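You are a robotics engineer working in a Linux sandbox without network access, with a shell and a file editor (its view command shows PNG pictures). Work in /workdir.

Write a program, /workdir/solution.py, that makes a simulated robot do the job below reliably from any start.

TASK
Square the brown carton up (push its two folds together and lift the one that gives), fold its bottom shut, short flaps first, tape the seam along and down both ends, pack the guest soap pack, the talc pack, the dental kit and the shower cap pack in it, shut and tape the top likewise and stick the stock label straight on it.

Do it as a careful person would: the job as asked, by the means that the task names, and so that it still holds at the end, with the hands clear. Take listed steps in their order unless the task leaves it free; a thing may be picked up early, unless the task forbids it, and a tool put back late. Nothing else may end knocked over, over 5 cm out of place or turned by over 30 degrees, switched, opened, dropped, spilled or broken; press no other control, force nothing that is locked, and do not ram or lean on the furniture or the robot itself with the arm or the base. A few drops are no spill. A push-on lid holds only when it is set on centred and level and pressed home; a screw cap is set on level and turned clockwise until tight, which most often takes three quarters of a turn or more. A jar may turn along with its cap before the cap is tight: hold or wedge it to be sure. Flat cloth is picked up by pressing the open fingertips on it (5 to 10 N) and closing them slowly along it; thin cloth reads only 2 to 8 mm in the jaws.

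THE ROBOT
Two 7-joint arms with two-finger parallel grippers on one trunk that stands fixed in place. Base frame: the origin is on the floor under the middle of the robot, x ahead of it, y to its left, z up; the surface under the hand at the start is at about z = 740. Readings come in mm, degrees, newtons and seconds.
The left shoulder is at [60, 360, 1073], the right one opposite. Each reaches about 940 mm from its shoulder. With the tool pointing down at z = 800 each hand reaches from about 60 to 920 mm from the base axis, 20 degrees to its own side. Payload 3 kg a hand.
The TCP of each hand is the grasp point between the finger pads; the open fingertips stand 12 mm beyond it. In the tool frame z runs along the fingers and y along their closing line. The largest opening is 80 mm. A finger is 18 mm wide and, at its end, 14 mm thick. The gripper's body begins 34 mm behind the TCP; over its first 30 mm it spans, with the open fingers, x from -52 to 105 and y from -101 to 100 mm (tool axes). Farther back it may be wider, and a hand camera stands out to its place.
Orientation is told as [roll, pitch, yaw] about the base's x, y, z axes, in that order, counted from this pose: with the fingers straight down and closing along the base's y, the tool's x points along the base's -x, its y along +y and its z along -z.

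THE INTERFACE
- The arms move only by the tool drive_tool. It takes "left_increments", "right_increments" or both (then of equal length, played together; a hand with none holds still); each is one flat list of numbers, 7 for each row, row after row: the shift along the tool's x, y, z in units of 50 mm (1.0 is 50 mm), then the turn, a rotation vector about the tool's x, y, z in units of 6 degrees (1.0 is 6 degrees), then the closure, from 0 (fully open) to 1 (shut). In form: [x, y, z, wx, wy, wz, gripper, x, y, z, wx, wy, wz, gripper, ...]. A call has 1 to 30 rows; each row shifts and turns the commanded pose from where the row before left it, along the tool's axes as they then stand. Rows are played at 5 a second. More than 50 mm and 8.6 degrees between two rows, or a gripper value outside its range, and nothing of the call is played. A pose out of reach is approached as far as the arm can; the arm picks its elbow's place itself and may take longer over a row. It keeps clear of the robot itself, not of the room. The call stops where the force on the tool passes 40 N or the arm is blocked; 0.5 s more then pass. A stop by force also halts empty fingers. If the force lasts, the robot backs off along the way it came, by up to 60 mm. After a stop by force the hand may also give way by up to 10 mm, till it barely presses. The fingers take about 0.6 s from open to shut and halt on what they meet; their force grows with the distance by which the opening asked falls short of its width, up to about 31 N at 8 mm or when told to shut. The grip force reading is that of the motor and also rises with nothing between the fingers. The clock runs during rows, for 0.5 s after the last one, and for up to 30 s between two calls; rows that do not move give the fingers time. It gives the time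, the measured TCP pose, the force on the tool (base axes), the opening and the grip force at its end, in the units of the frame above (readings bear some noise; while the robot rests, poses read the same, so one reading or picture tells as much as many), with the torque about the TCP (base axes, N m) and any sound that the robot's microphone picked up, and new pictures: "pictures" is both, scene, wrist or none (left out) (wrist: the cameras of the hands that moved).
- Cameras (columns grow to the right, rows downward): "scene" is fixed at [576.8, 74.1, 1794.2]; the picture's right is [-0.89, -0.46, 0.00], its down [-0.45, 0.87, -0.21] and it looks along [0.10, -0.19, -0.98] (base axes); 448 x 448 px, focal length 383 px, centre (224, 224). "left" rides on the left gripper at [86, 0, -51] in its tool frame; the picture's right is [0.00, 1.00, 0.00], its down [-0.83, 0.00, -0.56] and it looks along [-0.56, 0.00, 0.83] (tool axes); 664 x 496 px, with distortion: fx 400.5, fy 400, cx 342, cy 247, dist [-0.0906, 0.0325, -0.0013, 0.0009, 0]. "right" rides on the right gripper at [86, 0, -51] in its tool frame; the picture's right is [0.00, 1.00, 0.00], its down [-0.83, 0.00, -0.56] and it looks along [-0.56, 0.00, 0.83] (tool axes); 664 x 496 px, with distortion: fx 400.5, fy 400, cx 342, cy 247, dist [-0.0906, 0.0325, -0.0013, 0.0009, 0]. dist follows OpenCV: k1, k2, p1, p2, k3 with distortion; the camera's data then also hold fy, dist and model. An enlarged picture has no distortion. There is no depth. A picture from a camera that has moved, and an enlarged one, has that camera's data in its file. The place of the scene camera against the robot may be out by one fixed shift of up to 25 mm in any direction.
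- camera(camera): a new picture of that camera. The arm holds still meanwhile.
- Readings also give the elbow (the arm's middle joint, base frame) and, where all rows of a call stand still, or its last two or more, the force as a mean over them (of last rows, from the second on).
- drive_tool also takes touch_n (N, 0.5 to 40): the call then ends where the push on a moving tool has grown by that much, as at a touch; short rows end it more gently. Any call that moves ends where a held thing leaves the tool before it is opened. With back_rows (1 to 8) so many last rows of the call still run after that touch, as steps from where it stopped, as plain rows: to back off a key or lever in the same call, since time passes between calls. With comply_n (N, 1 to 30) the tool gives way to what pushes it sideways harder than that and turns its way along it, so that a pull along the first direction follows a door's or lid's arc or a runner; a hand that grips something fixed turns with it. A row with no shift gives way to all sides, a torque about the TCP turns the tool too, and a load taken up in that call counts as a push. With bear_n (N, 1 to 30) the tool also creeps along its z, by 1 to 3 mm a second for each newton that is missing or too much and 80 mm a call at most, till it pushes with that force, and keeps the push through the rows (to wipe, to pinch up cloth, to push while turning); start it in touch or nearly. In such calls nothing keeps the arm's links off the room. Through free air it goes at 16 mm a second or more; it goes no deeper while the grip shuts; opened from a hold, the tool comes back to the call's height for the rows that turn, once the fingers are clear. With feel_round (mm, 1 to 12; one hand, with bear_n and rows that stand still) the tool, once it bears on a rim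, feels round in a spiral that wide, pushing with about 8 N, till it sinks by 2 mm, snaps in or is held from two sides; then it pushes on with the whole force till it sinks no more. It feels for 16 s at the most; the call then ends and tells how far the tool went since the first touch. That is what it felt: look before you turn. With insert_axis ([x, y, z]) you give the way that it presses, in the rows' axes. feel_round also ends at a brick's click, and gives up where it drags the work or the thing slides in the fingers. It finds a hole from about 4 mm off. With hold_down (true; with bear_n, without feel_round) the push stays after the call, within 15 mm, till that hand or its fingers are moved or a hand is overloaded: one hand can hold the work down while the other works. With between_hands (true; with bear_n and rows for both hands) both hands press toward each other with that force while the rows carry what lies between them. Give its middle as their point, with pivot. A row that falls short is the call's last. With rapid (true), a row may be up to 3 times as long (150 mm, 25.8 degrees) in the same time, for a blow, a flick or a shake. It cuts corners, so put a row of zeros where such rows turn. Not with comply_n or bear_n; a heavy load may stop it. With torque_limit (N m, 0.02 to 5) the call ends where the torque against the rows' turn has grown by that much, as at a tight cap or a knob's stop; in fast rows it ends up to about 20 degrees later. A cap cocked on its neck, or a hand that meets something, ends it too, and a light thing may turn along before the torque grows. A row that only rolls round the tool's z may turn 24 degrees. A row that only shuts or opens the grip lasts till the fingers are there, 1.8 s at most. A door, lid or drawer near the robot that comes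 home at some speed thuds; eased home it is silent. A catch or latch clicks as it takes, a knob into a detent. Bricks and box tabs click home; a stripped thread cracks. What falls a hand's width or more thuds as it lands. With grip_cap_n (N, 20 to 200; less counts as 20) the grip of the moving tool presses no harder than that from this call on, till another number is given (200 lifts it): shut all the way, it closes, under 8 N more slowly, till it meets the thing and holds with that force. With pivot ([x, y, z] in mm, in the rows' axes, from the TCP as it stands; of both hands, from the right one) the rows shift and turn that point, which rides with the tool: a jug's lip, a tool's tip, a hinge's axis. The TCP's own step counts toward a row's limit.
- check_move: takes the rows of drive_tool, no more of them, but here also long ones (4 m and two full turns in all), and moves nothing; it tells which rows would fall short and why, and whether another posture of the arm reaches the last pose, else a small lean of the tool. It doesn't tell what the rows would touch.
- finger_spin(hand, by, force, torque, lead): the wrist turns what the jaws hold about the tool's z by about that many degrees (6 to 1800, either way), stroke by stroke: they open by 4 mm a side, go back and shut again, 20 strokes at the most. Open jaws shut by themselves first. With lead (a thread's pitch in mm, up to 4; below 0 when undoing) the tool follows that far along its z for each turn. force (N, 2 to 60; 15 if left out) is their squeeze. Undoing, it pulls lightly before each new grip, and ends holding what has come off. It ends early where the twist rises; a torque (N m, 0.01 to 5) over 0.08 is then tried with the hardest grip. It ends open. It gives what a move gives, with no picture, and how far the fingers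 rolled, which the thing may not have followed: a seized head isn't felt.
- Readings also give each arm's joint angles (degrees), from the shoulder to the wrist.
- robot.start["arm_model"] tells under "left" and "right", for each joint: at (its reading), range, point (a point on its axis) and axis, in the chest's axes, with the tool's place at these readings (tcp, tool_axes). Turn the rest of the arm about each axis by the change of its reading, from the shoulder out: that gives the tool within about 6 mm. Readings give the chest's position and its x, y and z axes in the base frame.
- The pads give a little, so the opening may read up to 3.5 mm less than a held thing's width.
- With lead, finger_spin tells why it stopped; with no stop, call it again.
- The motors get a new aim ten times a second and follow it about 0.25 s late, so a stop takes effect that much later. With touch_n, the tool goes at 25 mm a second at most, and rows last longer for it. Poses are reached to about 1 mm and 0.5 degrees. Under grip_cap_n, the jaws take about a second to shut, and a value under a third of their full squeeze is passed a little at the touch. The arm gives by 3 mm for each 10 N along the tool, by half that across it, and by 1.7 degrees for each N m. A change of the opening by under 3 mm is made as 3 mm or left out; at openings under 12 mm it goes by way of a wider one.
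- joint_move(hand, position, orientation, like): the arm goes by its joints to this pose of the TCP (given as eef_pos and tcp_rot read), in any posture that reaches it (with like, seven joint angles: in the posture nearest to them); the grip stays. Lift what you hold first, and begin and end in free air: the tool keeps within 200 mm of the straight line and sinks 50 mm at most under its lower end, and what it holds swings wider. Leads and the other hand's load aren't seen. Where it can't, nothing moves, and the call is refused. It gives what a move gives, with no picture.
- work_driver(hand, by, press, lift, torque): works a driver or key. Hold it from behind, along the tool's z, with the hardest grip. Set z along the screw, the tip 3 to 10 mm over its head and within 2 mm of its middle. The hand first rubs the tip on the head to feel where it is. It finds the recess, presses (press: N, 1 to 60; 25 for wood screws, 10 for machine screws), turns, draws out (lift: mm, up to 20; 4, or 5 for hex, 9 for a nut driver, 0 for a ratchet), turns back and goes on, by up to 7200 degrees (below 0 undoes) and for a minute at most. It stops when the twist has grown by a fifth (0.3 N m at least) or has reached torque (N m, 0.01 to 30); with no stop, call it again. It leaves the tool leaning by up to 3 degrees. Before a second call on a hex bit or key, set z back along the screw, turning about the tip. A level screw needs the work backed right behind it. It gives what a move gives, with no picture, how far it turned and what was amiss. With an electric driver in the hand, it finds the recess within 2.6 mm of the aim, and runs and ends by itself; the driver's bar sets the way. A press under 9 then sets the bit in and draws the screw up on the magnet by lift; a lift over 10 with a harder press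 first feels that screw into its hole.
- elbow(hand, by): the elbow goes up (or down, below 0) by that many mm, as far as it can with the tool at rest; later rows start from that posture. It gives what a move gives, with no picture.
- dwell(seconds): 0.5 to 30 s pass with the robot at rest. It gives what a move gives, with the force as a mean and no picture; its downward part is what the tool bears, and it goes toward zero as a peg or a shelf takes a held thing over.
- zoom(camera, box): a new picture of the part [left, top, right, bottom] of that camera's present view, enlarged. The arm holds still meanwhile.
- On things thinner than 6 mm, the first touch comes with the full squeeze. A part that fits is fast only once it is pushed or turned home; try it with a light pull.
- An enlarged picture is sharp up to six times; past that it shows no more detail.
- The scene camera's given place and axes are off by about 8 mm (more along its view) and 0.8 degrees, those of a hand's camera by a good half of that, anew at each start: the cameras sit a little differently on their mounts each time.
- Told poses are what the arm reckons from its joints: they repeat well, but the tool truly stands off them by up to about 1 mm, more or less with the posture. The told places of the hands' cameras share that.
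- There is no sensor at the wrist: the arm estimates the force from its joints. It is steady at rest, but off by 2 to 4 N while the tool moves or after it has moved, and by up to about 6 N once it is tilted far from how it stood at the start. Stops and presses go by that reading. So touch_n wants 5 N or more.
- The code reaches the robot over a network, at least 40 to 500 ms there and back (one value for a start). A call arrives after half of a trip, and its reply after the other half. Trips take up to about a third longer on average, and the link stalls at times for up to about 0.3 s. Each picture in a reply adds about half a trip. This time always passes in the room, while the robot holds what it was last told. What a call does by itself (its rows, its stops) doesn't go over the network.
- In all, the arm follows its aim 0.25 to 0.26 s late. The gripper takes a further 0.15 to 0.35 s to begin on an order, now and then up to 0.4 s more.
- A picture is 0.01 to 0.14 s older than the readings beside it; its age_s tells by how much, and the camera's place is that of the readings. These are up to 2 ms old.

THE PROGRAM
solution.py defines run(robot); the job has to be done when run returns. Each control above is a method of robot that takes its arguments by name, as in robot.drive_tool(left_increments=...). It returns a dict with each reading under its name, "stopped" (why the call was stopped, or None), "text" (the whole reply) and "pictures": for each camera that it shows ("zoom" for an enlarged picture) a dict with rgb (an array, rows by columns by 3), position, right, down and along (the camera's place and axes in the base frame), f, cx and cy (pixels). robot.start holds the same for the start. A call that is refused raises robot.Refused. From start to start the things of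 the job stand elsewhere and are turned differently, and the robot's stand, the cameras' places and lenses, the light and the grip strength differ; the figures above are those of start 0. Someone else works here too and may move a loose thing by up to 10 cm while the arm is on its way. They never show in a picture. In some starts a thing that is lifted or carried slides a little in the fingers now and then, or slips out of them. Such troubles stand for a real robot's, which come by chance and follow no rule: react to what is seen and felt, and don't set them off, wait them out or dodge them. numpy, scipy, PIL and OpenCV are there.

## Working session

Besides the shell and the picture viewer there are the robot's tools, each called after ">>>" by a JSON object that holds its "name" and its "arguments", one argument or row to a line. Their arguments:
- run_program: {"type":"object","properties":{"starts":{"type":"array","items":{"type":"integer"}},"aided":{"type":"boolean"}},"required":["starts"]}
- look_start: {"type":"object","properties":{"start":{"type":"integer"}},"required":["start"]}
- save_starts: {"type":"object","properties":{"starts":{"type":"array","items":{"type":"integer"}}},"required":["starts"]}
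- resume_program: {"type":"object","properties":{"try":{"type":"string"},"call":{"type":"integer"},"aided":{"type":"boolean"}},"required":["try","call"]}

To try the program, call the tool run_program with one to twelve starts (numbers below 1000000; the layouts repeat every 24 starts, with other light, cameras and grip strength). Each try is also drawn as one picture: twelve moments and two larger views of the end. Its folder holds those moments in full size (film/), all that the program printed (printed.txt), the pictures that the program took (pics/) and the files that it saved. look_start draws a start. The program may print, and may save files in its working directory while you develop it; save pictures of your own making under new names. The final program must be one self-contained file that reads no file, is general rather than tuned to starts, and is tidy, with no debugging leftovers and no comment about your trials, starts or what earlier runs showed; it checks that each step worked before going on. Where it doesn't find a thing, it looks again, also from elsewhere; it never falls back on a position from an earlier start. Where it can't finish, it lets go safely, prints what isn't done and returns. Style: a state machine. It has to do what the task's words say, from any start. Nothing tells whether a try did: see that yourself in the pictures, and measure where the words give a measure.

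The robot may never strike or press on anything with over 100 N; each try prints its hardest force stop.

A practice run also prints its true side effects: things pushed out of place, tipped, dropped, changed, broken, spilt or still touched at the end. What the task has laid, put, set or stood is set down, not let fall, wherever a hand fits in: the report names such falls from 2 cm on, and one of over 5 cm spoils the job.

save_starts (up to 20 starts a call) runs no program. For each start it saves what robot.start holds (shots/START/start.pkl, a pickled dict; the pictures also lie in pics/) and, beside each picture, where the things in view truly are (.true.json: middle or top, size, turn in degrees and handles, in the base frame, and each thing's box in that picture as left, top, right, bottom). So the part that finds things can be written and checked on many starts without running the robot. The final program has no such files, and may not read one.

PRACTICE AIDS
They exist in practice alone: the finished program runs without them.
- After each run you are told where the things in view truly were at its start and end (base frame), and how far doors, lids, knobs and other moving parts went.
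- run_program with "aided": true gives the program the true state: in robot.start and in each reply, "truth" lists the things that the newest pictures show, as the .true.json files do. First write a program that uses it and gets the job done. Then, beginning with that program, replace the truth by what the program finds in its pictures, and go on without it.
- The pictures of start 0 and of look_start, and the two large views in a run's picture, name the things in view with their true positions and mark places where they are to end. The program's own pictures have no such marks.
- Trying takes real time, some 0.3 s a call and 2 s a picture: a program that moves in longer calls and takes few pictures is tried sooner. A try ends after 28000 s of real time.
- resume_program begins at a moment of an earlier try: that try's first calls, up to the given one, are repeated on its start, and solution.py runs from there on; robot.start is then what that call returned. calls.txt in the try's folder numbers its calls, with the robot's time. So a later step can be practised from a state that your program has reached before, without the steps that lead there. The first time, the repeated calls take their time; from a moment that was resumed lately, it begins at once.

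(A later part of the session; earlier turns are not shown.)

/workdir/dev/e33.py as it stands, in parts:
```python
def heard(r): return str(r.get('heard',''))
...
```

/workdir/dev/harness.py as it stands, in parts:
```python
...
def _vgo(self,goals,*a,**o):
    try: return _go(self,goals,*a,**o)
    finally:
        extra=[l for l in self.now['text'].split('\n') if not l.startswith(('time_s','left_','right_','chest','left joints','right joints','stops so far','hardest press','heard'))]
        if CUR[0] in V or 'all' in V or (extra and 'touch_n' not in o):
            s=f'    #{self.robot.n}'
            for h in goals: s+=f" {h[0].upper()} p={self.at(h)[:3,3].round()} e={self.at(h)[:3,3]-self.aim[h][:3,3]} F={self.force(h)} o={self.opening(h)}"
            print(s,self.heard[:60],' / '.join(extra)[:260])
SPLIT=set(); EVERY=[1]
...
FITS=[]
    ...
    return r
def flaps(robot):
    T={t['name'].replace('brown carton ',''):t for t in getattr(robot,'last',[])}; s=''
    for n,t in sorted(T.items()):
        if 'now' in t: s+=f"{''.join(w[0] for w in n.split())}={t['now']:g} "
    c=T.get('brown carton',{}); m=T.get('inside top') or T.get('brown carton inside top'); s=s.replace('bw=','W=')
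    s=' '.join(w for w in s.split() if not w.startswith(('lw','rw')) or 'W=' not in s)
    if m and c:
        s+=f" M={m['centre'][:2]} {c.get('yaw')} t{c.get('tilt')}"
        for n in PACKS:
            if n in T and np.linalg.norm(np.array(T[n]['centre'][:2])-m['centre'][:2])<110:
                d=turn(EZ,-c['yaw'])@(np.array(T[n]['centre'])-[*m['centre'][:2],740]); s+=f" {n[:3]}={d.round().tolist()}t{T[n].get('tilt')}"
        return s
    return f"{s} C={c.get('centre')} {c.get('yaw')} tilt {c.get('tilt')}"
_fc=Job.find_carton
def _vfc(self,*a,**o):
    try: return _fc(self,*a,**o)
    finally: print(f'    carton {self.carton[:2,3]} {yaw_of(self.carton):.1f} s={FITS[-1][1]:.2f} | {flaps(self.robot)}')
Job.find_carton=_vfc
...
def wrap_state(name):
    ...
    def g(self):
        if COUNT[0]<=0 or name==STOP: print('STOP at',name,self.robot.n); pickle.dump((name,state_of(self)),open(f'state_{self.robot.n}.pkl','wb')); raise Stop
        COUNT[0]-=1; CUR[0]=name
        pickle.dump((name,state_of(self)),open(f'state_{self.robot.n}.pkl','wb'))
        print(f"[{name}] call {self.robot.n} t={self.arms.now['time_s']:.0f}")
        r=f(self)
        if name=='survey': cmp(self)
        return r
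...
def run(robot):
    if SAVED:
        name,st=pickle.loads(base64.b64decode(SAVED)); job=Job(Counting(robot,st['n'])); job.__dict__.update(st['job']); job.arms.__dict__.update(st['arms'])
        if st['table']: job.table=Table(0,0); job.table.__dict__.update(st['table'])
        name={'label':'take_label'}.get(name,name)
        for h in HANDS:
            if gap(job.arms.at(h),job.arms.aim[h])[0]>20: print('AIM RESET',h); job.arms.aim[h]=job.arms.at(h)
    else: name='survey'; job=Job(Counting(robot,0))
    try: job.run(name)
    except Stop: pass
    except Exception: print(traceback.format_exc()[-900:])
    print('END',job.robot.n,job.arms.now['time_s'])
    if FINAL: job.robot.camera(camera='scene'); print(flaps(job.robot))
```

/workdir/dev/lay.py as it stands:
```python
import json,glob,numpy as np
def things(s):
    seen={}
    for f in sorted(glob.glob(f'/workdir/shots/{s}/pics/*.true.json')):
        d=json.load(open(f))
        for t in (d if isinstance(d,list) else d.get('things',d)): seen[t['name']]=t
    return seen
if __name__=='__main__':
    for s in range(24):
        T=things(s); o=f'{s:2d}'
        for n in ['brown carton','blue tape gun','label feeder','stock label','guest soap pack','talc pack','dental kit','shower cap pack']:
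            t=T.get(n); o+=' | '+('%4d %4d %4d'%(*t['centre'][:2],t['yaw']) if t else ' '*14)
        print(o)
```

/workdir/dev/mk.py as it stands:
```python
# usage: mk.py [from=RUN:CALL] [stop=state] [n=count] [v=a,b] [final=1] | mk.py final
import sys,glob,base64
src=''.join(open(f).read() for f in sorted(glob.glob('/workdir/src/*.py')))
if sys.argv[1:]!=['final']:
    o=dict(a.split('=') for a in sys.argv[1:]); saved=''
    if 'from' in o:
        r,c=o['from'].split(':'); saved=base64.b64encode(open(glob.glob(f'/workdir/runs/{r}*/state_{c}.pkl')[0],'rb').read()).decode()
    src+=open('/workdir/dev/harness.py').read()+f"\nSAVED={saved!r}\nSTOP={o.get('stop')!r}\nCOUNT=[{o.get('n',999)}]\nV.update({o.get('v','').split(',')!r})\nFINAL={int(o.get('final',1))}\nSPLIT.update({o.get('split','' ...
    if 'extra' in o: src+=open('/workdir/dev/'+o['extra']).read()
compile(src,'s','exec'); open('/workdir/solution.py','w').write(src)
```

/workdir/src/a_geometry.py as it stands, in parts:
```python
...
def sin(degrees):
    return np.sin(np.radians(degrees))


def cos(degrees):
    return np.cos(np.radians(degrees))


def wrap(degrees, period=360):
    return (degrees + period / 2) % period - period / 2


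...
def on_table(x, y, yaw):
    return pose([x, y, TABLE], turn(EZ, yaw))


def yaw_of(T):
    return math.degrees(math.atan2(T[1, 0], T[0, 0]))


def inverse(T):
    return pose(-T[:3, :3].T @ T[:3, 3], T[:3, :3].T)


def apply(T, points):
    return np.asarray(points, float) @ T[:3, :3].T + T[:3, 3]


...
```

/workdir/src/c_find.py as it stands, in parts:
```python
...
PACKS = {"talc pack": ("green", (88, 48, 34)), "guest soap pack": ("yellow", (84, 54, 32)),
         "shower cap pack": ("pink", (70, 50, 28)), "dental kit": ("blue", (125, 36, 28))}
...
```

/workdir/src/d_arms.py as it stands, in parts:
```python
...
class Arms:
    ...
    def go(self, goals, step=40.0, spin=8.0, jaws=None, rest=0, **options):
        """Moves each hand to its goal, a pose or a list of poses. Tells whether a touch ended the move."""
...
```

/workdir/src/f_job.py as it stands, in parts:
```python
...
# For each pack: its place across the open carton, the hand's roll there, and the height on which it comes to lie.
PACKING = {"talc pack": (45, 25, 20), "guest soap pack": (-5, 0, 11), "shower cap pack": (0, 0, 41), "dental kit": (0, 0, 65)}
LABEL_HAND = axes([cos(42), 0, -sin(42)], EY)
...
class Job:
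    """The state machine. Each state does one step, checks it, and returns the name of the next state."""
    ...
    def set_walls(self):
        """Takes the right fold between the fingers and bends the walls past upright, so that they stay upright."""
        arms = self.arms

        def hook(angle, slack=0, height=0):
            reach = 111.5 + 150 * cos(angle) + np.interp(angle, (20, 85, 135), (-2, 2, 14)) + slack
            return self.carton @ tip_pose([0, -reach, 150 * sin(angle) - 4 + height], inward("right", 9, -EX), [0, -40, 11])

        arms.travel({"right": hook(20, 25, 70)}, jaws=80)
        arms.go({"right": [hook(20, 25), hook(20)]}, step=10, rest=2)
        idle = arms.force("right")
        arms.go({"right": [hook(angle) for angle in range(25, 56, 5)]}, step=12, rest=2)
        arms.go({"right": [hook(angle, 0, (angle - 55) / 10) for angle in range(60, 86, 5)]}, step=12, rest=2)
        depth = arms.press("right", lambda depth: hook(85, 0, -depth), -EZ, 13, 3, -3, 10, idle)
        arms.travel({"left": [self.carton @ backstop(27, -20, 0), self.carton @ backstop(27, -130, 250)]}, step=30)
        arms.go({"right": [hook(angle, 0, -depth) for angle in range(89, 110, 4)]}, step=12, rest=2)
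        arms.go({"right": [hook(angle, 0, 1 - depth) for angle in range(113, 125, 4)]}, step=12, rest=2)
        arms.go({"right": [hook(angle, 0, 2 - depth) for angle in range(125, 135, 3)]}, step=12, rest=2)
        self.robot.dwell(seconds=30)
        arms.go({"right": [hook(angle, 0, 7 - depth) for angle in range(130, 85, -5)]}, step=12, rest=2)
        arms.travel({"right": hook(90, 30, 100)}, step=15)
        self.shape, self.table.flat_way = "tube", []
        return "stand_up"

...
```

```bash
cd /workdir; python3 - <<'E'
p='src/f_job.py'; s=open(p).read()
def rep(a,b,n=1):
    global s
    assert s.count(a)>=1,a
    s=s.replace(a,b)
rep("""        self.robot.dwell(seconds=30)
        arms.go({"right": [hook(angle, 0, 7""","""        self.robot.dwell(seconds=9)
        arms.go({"right": [hook(angle, 0, 7""")
rep('"talc pack": (45, 25, 20), "guest soap pack": (-5, 0, 11)','"talc pack": (48, 28, 20), "guest soap pack": (-12, -5, 11)')
rep('"shower cap pack": (0, 0, 41), "dental kit": (0, 0, 65)','"shower cap pack": (-4, 0, 40), "dental kit": (-2, 0, 67)')
open(p,'w').write(s)
p='dev/harness.py'; s=open(p).read()
a=s.index("def flaps(robot):"); b=s.index("_fc=Job.find_carton")
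s=s[:a]+'''def true_carton(robot):
    T={t['name']:t for t in getattr(robot,'last',[])}; c=T.get('brown carton')
    if not c: return None
    W=[T[k]['now'] for k in ('brown carton back wall',) if k in T] or [180-T[k]['now'] for k in ('brown carton left wall','brown carton right wall') if k in T] or [90]
    if c.get('tilt',0)<45: return on_table(*c['centre'][:2],c['yaw']+90)
    sg=1 if c['centre'][2]>830 else -1
    a=c['yaw']+sg*90+sg*(W[0]-90)*-1
    return on_table(c['centre'][0]+77*cos(a),c['centre'][1]+77*sin(a),c['yaw'])
def flaps(robot):
    T={t['name'].replace('brown carton ',''):t for t in getattr(robot,'last',[])}; s=''
    N={''.join(w[0] for w in n.split()):t['now'] for n,t in T.items() if 'now' in t}
    s='W=%g '%(N.get('lw') or N.get('rw') or 180-N.get('bw',180))
    for e in 'bt': s+=e.upper()+'['+' '.join('%.0f'%N[k+e+'f'] if k+e+'f' in N else '.' for k in 'lrfb')+'] '
    C=true_carton(robot)
    if C is not None:
        s+=f"t{T['brown carton'].get('tilt')}"
        for n in PACKS:
            if n in T and np.linalg.norm(np.array(T[n]['centre'][:2])-C[:2,3])<110:
                s+=f" {n[:3]}={apply(inverse(C),T[n]['centre']).round().astype(int).tolist()}t{T[n].get('tilt')}"
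    return s
'''+s[b:]
rep("""    finally: print(f'    carton {self.carton[:2,3]} {yaw_of(self.carton):.1f} s={FITS[-1][1]:.2f} | {flaps(self.robot)}')""",
"""    finally:
        C=true_carton(self.robot); e='' if C is None else f'e={self.carton[:2,3]-C[:2,3]} {wrap(yaw_of(self.carton)-yaw_of(C),90):.1f}'
        print(f'  C {self.carton[:2,3].round()} {yaw_of(self.carton):.0f} s={FITS[-1][1]:.2f} {e} {flaps(self.robot)}')""")
rep("""print(f"[{name}] call {self.robot.n} t={self.arms.now['time_s']:.0f}")""","""print(f"[{name} {self.robot.n}]",end='')""")
rep("    except Exception: print(traceback.format_exc()[-900:])","""    except Trouble as e: print('TROUBLE',e,[f'{f.name}:{f.lineno}' for f in traceback.extract_tb(e.__traceback__)][2:])
    except Exception: print(traceback.format_exc()[-900:])""")
rep("            s=f'    #{self.robot.n}'","            s=f'\\n    #{self.robot.n}'")
rep("print(s,self.heard[:60],' / '.join(extra)[:260])","print(s,self.heard[:60],' / '.join(extra)[:260],end='')")
open(p,'w').write(s)
E
python3 dev/mk.py; python3 dev/lay.py | head -30
```

```text
 0 |  736 -215  -87 |                |  865  139  -56 |  843  124  -56 |  600   36 -112 |  702  232   49 |  717  -20 -122 |  586  151   29
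 1 |  696 -190  -93 |                |  771   50  -90 |  745   50  -90 |  490   92   52 |  725  215   79 |  612  -33 -179 |  544  216 -146
 2 |  545 -319  -92 |                |  801  -62  -74 |  776  -69  -74 |  515  -61   32 |  500  142  104 |  645 -127   42 |  588   38   99
 3 |  648 -176  -56 |                |  882  103  -93 |  856  104  -93 |  745  182 -166 |  808  293 -146 |  602   67  -31 |  612  180   70
 4 |  510 -219  -82 |  590 -583    3 |                |  719  -51 -127 |  460  -29   89 |  662   80   75 |  489   94 -167 |  530  218  -41
 5 |  690 -199  -75 |                |  862   45  -67 |  839   35  -67 |  602  -15  -75 |  665  276  142 |  676   85   -8 |  560  112  180
 6 |  594  -94  -78 |  701 -497    4 |                |  818   93  -61 |  638  109   29 |  518  127 -121 |  556  240  -16 |  693  293   89
 7 |  720 -225  -90 |                |  871    0  -90 |  845    0  -90 |  597   54  110 |  730  175  174 |  731  -37   31 |  564  163  -40
 8 |  720 -225  -90 |                |                |  845    0  -90 |  591   10   14 |  849  150 -114 |  690   10  -93 |  732  177   44
 9 |  658 -192  -72 |                |                |  877   26  -94 |  776  188   74 |  631  105 -171 |  675    0  168 |  671  190  153
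10 |  661 -234  -55 |                |  890   -9  -92 |  864   -8  -92 |  592  -32  -85 |  775  177 -136 |  729   -5 -152 |  671  158   59
11 |  670 -225  -90 |                |  821    0  -90 |  795    0  -90 |  571  -33  -84 |  740  181  -57 |  597  138   81 |  510  119    9
12 |  649 -259  -53 |                |                |  838  -17  -82 |  628  -17   15 |  771  229 -144 |  752   30   83 |  597   79   -2
13 |  710 -209  -76 |                |  794   40  -95 |  768   42  -95 |  509  207  -33 |  645  209 -112 |  650   11 -108 |  761  169  -52
14 |  617 -159 -109 |                |  824   46  -65 |  801   35  -65 |  512  101 -105 |  754  230   79 |  659   90   25 |  613  194   -9
15 |  620 -314  -94 |                |  841    7 -114 |  818   18 -114 |  531 -100  155 |  699   97  -67 |  698 -131   23 |  603  108  -85
16 |  479 -172 -107 |                |  674   55  -84 |  648   53  -84 |  416   75   44 |  543  147  -74 |  680 -105  -58 |  638  232   30
17 |  720 -225  -90 |                |                |  845    0  -90 |  572  -44  -19 |  729  181  -66 |  731   20  164 |  583  140 -135
18 |  724 -234 -102 |                |                |  903  -31  -93 |  649  -10 -104 |  741  210   88 |  776   35  141 |  620  119 -102
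19 |  545 -194  -71 |                |  780   32  -81 |  754   28  -81 |  622   -1   99 |  735  225  133 |  596  188  -63 |  482  180  100
20 |  690 -149 -117 |  646 -539    8 |  754   91 -108 |  729   99 -108 |  507   98 -127 |  501  -32 -139 |  759  226  -10 |  574  252   63
21 |  648 -271  -92 |                |  895  -57 -109 |  871  -49 -109 |  769  -43  -90 |  607   -4 -115 |  686  -65  -86 |  582  106   54
22 |  670  -75  -90 |  684 -486   10 |                |  795  150  -90 |  564  201 -179 |  767  280 -146 |  708  109   79 |  610  302   86
23 |  720 -125  -90 |                |  871  100  -90 |  845  100  -90 |  731  327  -89 |  596  298 -110 |  747  103  120 |  646  192  102
```

>>> {"name": "run_program", "arguments": {
  "starts": [0,16,13],
  "aided": true
}}

```text
start 0: the program ran to its end; ended at 111 s after 57 calls; force stops 0; side effects: none; picture: runs/066_start0/film.png
truly, at the start (base frame, mm): brown carton middle [736.0, -215.0, 742.0], turned -87.0 degrees; guest soap pack middle [600.0, 36.0, 756.0], turned -112.0 degrees; brown carton inside top [692.0, -217.0, 818.0], turned -87.0 degrees; talc pack middle [702.0, 232.0, 757.0], turned 49.0 degrees; dental kit middle [717.0, -20.0, 754.0], turned -122.0 degrees; shower cap pack middle [586.0, 151.0, 754.0], turned 29.0 degrees; stock label middle [843.0, 124.0, 815.0], turned -56.0 degrees; brown carton left bottom flap middle [649.0, -185.0, 748.0], turned to 0.0 degrees (shut 90.0, open 0.0); brown carton front bottom flap middle [647.0, -220.0, 742.0], turned to 0.0 degrees (shut 90.0, open 0.0); brown carton back bottom flap middle [656.0, -370.0, 751.0], turned to 0.0 degrees (shut 90.0, open 0.0); brown carton left wall middle [734.0, -180.0, 748.0],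 turned to 2.0 degrees (shut 90.0, open 0.0); brown carton right bottom flap middle [662.0, -404.0, 744.0], turned to -0.0 degrees (shut 90.0, open 0.0); brown carton back wall middle [745.0, -364.0, 751.0], turned to 178.0 degrees (shut 90.0, open 0.0); label feeder middle [865.0, 139.0, 777.0], turned -56.0 degrees; brown carton left top flap middle [819.0, -175.0, 748.0], turned to 0.0 degrees (shut 90.0, open 0.0); brown carton front top flap middle [825.0, -209.0, 742.0], turned to 0.0 degrees (shut 90.0, open 0.0)
truly, at the end (base frame, mm): brown carton middle [659.0, -171.0, 742.0], turned -90.0 degrees; guest soap pack middle [594.0, 281.0, 756.0], turned -150.0 degrees; brown carton inside top [614.0, -171.0, 818.0], turned -90.0 degrees; talc pack middle [702.0, 232.0, 757.0], turned 49.0 degrees; dental kit middle [794.0, 340.0, 754.0], turned 180.0 degrees; shower cap pack middle [586.0, 151.0, 754.0], turned 29.0 degrees; stock label middle [843.0, 124.0, 815.0], turned -56.0 degrees; brown carton left wall middle [658.0, -133.0, 765.0], turned to 14.8 degrees (shut 90.0, open 0.0); brown carton left top flap middle [743.0, -133.0, 765.0], turned to 0.0 degrees (shut 90.0, open 0.0); brown carton left bottom flap middle [573.0, -133.0, 765.0], turned to 0.0 degrees (shut 90.0, open 0.0); brown carton back wall middle [659.0, -316.0, 784.0], turned to 165.2 degrees (shut 90.0, open 0.0); brown carton back top flap middle [748.0, -315.0, 784.0], turned to 0.0 degrees (shut 90.0, open 0.0); brown carton front top flap middle [747.0, -171.0, 742.0], turned to 0.0 degrees (shut 90.0, open 0.0); brown carton back bottom flap middle [571.0, -316.0, 784.0], turned to 0.0 degrees (shut 90.0, open 0.0); brown carton front bottom flap middle [570.0, -172.0, 742.0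], turned to 0.1 degrees (shut 90.0, open 0.0); label feeder middle [865.0, 139.0, 777.0], turned -56.0 degrees
truly, parts that move: brown carton left bottom flap turns from 90 (shut) to 0 (open) degrees: 0 at the start, 0 to 0 on the way, 0 at the end; brown carton front bottom flap turns from 90 (shut) to 0 (open) degrees: 0 at the start, 0 to 0.1 on the way, 0.1 at the end; brown carton back bottom flap turns from 90 (shut) to 0 (open) degrees: 0 at the start, 0 to 0 on the way, 0 at the end; brown carton left wall turns from 90 (shut) to 0 (open) degrees: 2 at the start, 2 to 70.9 on the way, 14.8 at the end; brown carton right bottom flap turns from 90 (shut) to 0 (open) degrees: -0 at the start, -0 to -0 on the way, -0 at the end; brown carton back wall turns from 90 (shut) to 0 (open) degrees: 178 at the start, 109.1 to 178 on the way, 165.2 at the end; brown carton left top flap turns from 90 (shut) to 0 (open) degrees: 0 at the start, 0 to 0 on the way, 0 at the end; brown carton front top flap turns from 90 (shut) to 0 (open) degrees: 0 at the start, 0 to 0 on the way, 0 at the end
[survey 0]    front 517.0 left 441.0 Q [ 657. -170.] W [ 667. -140.] 0; brown  [-0.7 -0.1] 0.9 blue t [1.7 0.9] 0.3 stock  [-1.4 -2. ] -1.0 talc p [-1.  -3.2] -0.9 guest  [-1.5 -1.4] -0.1 shower [-1.5 -2.4] -0.4 dental [-1.6 -1.4] -0.2
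[clear_space 6][clear_space 16][clear_space 26][drag 26]  C [ 738. -216.] 3 s=0.54 e=[ 1.5 -0.6] 0.2 W=2 B[0 -0 . .] T[0 -0 . 0] t0
[drag 37]  C [ 661. -169.] 0 s=0.57 e=[1.7 0.8] 0.1 W=2 B[0 -0 . 0] T[0 -0 . .] t0
[square 40][set_walls 48]TROUBLE there is nothing to press on ['g:1379', 'set_walls:1017', 'press:497']
END 56 110.7
W=14.8 B[0 . 0 0] T[0 . 0 0] t0

start 16: the program ran to its end; ended at 413 s after 227 calls; force stops 0; side effects: none; picture: runs/066_start16/film.png
truly, at the start (base frame, mm): brown carton middle [479.0, -172.0, 742.0], turned -107.0 degrees; guest soap pack middle [416.0, 75.0, 756.0], turned 44.0 degrees; brown carton inside top [437.0, -159.0, 818.0], turned -107.0 degrees; talc pack middle [543.0, 147.0, 757.0], turned -74.0 degrees; dental kit middle [680.0, -105.0, 754.0], turned -58.0 degrees; shower cap pack middle [638.0, 232.0, 754.0], turned 30.0 degrees; stock label middle [648.0, 53.0, 815.0], turned -84.0 degrees; brown carton back top flap middle [520.0, -342.0, 751.0], turned to 0.0 degrees (shut 90.0, open 0.0); brown carton back wall middle [435.0, -315.0, 751.0], turned to 178.0 degrees (shut 90.0, open 0.0); brown carton right top flap middle [506.0, -374.0, 744.0], turned to -0.0 degrees (shut 90.0, open 0.0); brown carton right wall middle [425.0, -349.0, 744.0], turned to 2.0 degrees (shut 90.0, open 0.0); brown carton front top flap middle [564.0, -198.0, 742.0], turned to 0.0 degrees (shut 90.0, open 0.0); label feeder middle [674.0, 55.0, 777.0], turned -84.0 degrees; brown carton left top flap middle [571.0, -164.0, 748.0], turned to 0.0 degrees (shut 90.0, open 0.0); brown carton back bottom flap middle [350.0, -289.0, 751.0], turned to 0.0 degrees (shut 90.0, open 0.0); brown carton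 left wall middle [490.0, -139.0, 748.0], turned to 2.0 degrees (shut 90.0, open 0.0)
truly, at the end (base frame, mm): brown carton middle [466.0, -172.0, 742.0], turned -98.0 degrees; guest soap pack middle [396.0, 139.0, 756.0], turned 30.0 degrees; brown carton inside top [422.0, -165.0, 818.0], turned -98.0 degrees; talc pack middle [543.0, 147.0, 757.0], turned -74.0 degrees; dental kit middle [536.0, 279.0, 754.0], turned 30.0 degrees; shower cap pack middle [638.0, 232.0, 754.0], turned 30.0 degrees; stock label middle [648.0, 53.0, 815.0], turned -84.0 degrees; brown carton left wall middle [472.0, -137.0, 748.0], turned to 2.0 degrees (shut 90.0, open 0.0); brown carton left bottom flap middle [388.0, -124.0, 748.0], turned to 0.0 degrees (shut 90.0, open 0.0); brown carton right wall middle [439.0, -355.0, 744.0], turned to 2.0 degrees (shut 90.0, open 0.0); brown carton right top flap middle [523.0, -367.0, 744.0], turned to -0.0 degrees (shut 90.0, open 0.0); brown carton back wall middle [444.0, -320.0, 751.0], turned to 178.0 degrees (shut 90.0, open 0.0); brown carton back top flap middle [532.0, -333.0, 751.0], turned to 0.0 degrees (shut 90.0, open 0.0); blue tape gun middle [545.0, -591.0, 769.0], turned 10.0 degrees; brown carton left top flap middle [556.0, -150.0, 748.0], turned to 0.0 degrees (shut 90.0, open 0.0); brown carton front bottom flap middle [379.0, -159.0, 742.0], turned to 0.1 degrees (shut 90.0, open 0.0)
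truly, parts that move: brown carton back top flap turns from 90 (shut) to 0 (open) degrees: 0 at the start, 0 to 0 on the way, 0 at the end; brown carton back wall turns from 90 (shut) to 0 (open) degrees: 178 at the start, 178 to 178 on the way, 178 at the end; brown carton right top flap turns from 90 (shut) to 0 (open) degrees: -0 at the start, -0 to -0 on the way, -0 at the end; brown carton right wall turns from 90 (shut) to 0 (open) degrees: 2 at the start, 2 to 2 on the way, 2 at the end; brown carton front top flap turns from 90 (shut) to 0 (open) degrees: 0 at the start, 0 to 0.1 on the way, 0.1 at the end; brown carton left top flap turns from 90 (shut) to 0 (open) degrees: 0 at the start, 0 to 0 on the way, 0 at the end; brown carton back bottom flap turns from 90 (shut) to 0 (open) degrees: 0 at the start, 0 to 0 on the way, 0 at the end; brown carton left wall turns from 90 (shut) to 0 (open) degrees: 2 at the start, 2 to 2 on the way, 2 at the end
[survey 0]    front 322.0 left 444.0 Q [ 452. -170.] W [ 482. -260.] 25; brown  [-0.3  1.2] -0.7 blue t [3.1 0.5] -0.8 stock  [0.7 0.4] -0.7 talc p [-0.5 -0.2] -0.1 guest  [-1.3  0.7] -0.4 shower [-2.   0.7] -0.5 dental [ 0.  -0.7] 0.0
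[clear_space 6][clear_space 16][clear_space 26][drag 26]  C [ 478. -171.] -17 s=0.56 e=[-1.3  0.7] -0.1 W=2 B[0 -0 . 0] T[0 -0 . .] t0
[drag 38]  C [ 477. -172.] -16 s=0.57 e=[-1.   1.1] 0.5 W=2 B[0 . 0 .] T[0 -0 . 0] t0
[drag 49]  C [ 475. -172.] -16 s=0.58 e=[-1.6  0.8] 0.3 W=2 B[0 . 0 .] T[0 -0 . 0] t0
[drag 60]  C [ 474. -172.] -15 s=0.58 e=[-1.   1.2] -0.3 W=2 B[0 . 0 .] T[0 -0 . 0] t0
[drag 71]  C [ 473. -172.] -15 s=0.58 e=[-1.8  0.7] 0.3 W=2 B[0 . 0 .] T[0 -0 . 0] t0
[drag 82]  C [ 473. -172.] -14 s=0.58 e=[-1.8  0.7] 0.6 W=2 B[0 . 0 .] T[0 -0 . 0] t0
[drag 93]  C [ 472. -172.] -14 s=0.58 e=[-1.6  0.8] 0.0 W=2 B[0 . 0 .] T[0 -0 . 0] t0
[drag 104]  C [ 469. -176.] -11 s=0.37 e=[-4.8 -3. ] 2.9 W=2 B[0 . 0 .] T[0 -0 . 0] t0
[drag 115]  C [ 468. -174.] -11 s=0.46 e=[-3.9 -1.6] 1.9 W=2 B[0 . 0 .] T[0 -0 . 0] t0
[drag 126]  C [ 468. -170.] -11 s=0.55 e=[-2.   1.1] 0.9 W=2 B[0 . 0 .] T[0 -0 . 0] t0
[drag 137]  C [ 467. -170.] -11 s=0.58 e=[-2.9  0.5] 0.9 W=2 B[0 . 0 .] T[0 -0 . 0] t0
[drag 148]  C [ 469. -171.] -11 s=0.57 e=[-1.5  1.3] 0.0 W=2 B[0 . 0 .] T[0 -0 . 0] t0
[drag 158]  C [ 468. -171.] -11 s=0.58 e=[-1.4  0.7] 0.3 W=2 B[0 . 0 .] T[0 -0 . 0] t0
[drag 169]  C [ 467. -171.] -10 s=0.59 e=[-2.1  0.8] 0.6 W=2 B[0 . 0 .] T[0 -0 . 0] t0
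[drag 180]  C [ 467. -172.] -10 s=0.56 e=[-1.3  0.1] -0.1 W=2 B[0 . 0 .] T[0 -0 . 0] t0
[drag 190]  C [ 467. -172.] -9 s=0.59 e=[-1.2  0.1] 0.5 W=2 B[0 . 0 .] T[0 -0 . 0] t0
[drag 201]  C [ 467. -173.] -9 s=0.57 e=[-1.3  0.4] -0.2 W=2 B[0 . 0 .] T[0 -0 . 0] t0
[drag 212]  C [ 466. -173.] -9 s=0.57 e=[-1.1 -0.5] 0.1 W=2 B[0 . 0 .] T[0 -0 . 0] t0
[drag 223]  C [ 465. -172.] -8 s=0.56 e=[-0.7  0.3] -0.4 W=2 B[0 . 0 .] T[0 -0 . 0] t0
TROUBLE the flat carton does not slide ['g:1379', 'drag:968']
END 226 411.7
W=2 B[0 . 0 .] T[0 -0 . 0] t0

start 13: the program ran to its end; ended at 37 s after 18 calls; force stops 0; side effects: none; picture: runs/066_start13/film.png
truly, at the start (base frame, mm): brown carton middle [710.0, -209.0, 742.0], turned -76.0 degrees; guest soap pack middle [509.0, 207.0, 756.0], turned -33.0 degrees; brown carton inside top [667.0, -220.0, 818.0], turned -76.0 degrees; talc pack middle [645.0, 209.0, 757.0], turned -112.0 degrees; dental kit middle [650.0, 11.0, 754.0], turned -108.0 degrees; shower cap pack middle [761.0, 169.0, 754.0], turned -52.0 degrees; stock label middle [768.0, 42.0, 815.0], turned -95.0 degrees; brown carton left bottom flap middle [620.0, -196.0, 748.0], turned to 0.0 degrees (shut 90.0, open 0.0); brown carton front bottom flap middle [624.0, -231.0, 742.0], turned to 0.0 degrees (shut 90.0, open 0.0); brown carton left wall middle [702.0, -175.0, 748.0], turned to 2.0 degrees (shut 90.0, open 0.0); brown carton back bottom flap middle [660.0, -376.0, 751.0], turned to 0.0 degrees (shut 90.0, open 0.0); brown carton back wall middle [746.0, -355.0, 751.0], turned to 178.0 degrees (shut 90.0, open 0.0); brown carton left top flap middle [784.0, -155.0, 748.0], turned to 0.0 degrees (shut 90.0, open 0.0); brown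 carton front top flap middle [797.0, -188.0, 742.0], turned to 0.0 degrees (shut 90.0, open 0.0); brown carton back top flap middle [833.0, -334.0, 751.0], turned to 0.0 degrees (shut 90.0, open 0.0); label feeder middle [794.0, 40.0, 777.0], turned -95.0 degrees
truly, at the end (base frame, mm): brown carton middle [710.0, -209.0, 742.0], turned -76.0 degrees; guest soap pack middle [509.0, 207.0, 756.0], turned -33.0 degrees; brown carton inside top [667.0, -220.0, 818.0], turned -76.0 degrees; talc pack middle [645.0, 209.0, 757.0], turned -112.0 degrees; dental kit middle [650.0, 11.0, 754.0], turned -108.0 degrees; shower cap pack middle [756.0, 200.0, 754.0], turned -121.0 degrees; stock label middle [768.0, 42.0, 815.0], turned -95.0 degrees; blue tape gun middle [682.0, -580.0, 769.0], turned 21.0 degrees; brown carton right bottom flap middle [672.0, -409.0, 744.0], turned to -0.0 degrees (shut 90.0, open 0.0); brown carton back bottom flap middle [660.0, -376.0, 751.0], turned to 0.0 degrees (shut 90.0, open 0.0)
truly, parts that move: brown carton left bottom flap turns from 90 (shut) to 0 (open) degrees: 0 at the start, 0 to 0 on the way, 0 at the end; brown carton front bottom flap turns from 90 (shut) to 0 (open) degrees: 0 at the start, 0 to 0 on the way, 0 at the end; brown carton left wall turns from 90 (shut) to 0 (open) degrees: 2 at the start, 2 to 2 on the way, 2 at the end; brown carton back bottom flap turns from 90 (shut) to 0 (open) degrees: 0 at the start, 0 to 0 on the way, 0 at the end; brown carton back wall turns from 90 (shut) to 0 (open) degrees: 178 at the start, 178 to 178 on the way, 178 at the end; brown carton left top flap turns from 90 (shut) to 0 (open) degrees: 0 at the start, 0 to 0 on the way, 0 at the end; brown carton front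 top flap turns from 90 (shut) to 0 (open) degrees: 0 at the start, 0 to 0 on the way, 0 at the end; brown carton back top flap turns from 90 (shut) to 0 (open) degrees: 0 at the start, 0 to 0 on the way, 0 at the end
[survey 0]    front 421.0 left 447.0 Q [ 531. -210.] W [ 561. -250.] 15; brown  [3.2 1.8] 0.3 blue t [6.1 1.6] -0.2 stock  [3.3 3.1] 0.1 talc p [1.2 2.1] 0.5 guest  [-0.1  1.1] 1.3 shower [1.  2.1] 0.3 dental [0.9 3.1] 0.3
[clear_space 6][clear_space 16]
    #17 L p=[ 787.  388. 1198.] e=[0. 0. 0.] F=[ 0.6 -0.9 -0.5] o=79.5  left hand out of reach, approached as far as the arm can: row 12 (row 12: the arm is stretched; short by 24.0 mm and 5.0 degrees)TROUBLE a hand cannot reach its place ['g:1379', 'clear_space:930', 'move_a_pack:925', 'slide:911', 'approach_pack:862', 'cross_over:877', 'travel:486', '_sgo:1322', '_vgo:1312', 'go:477']
END 17 37.2
W=0 B[. -0 . 0] T[. . . .] t0
```

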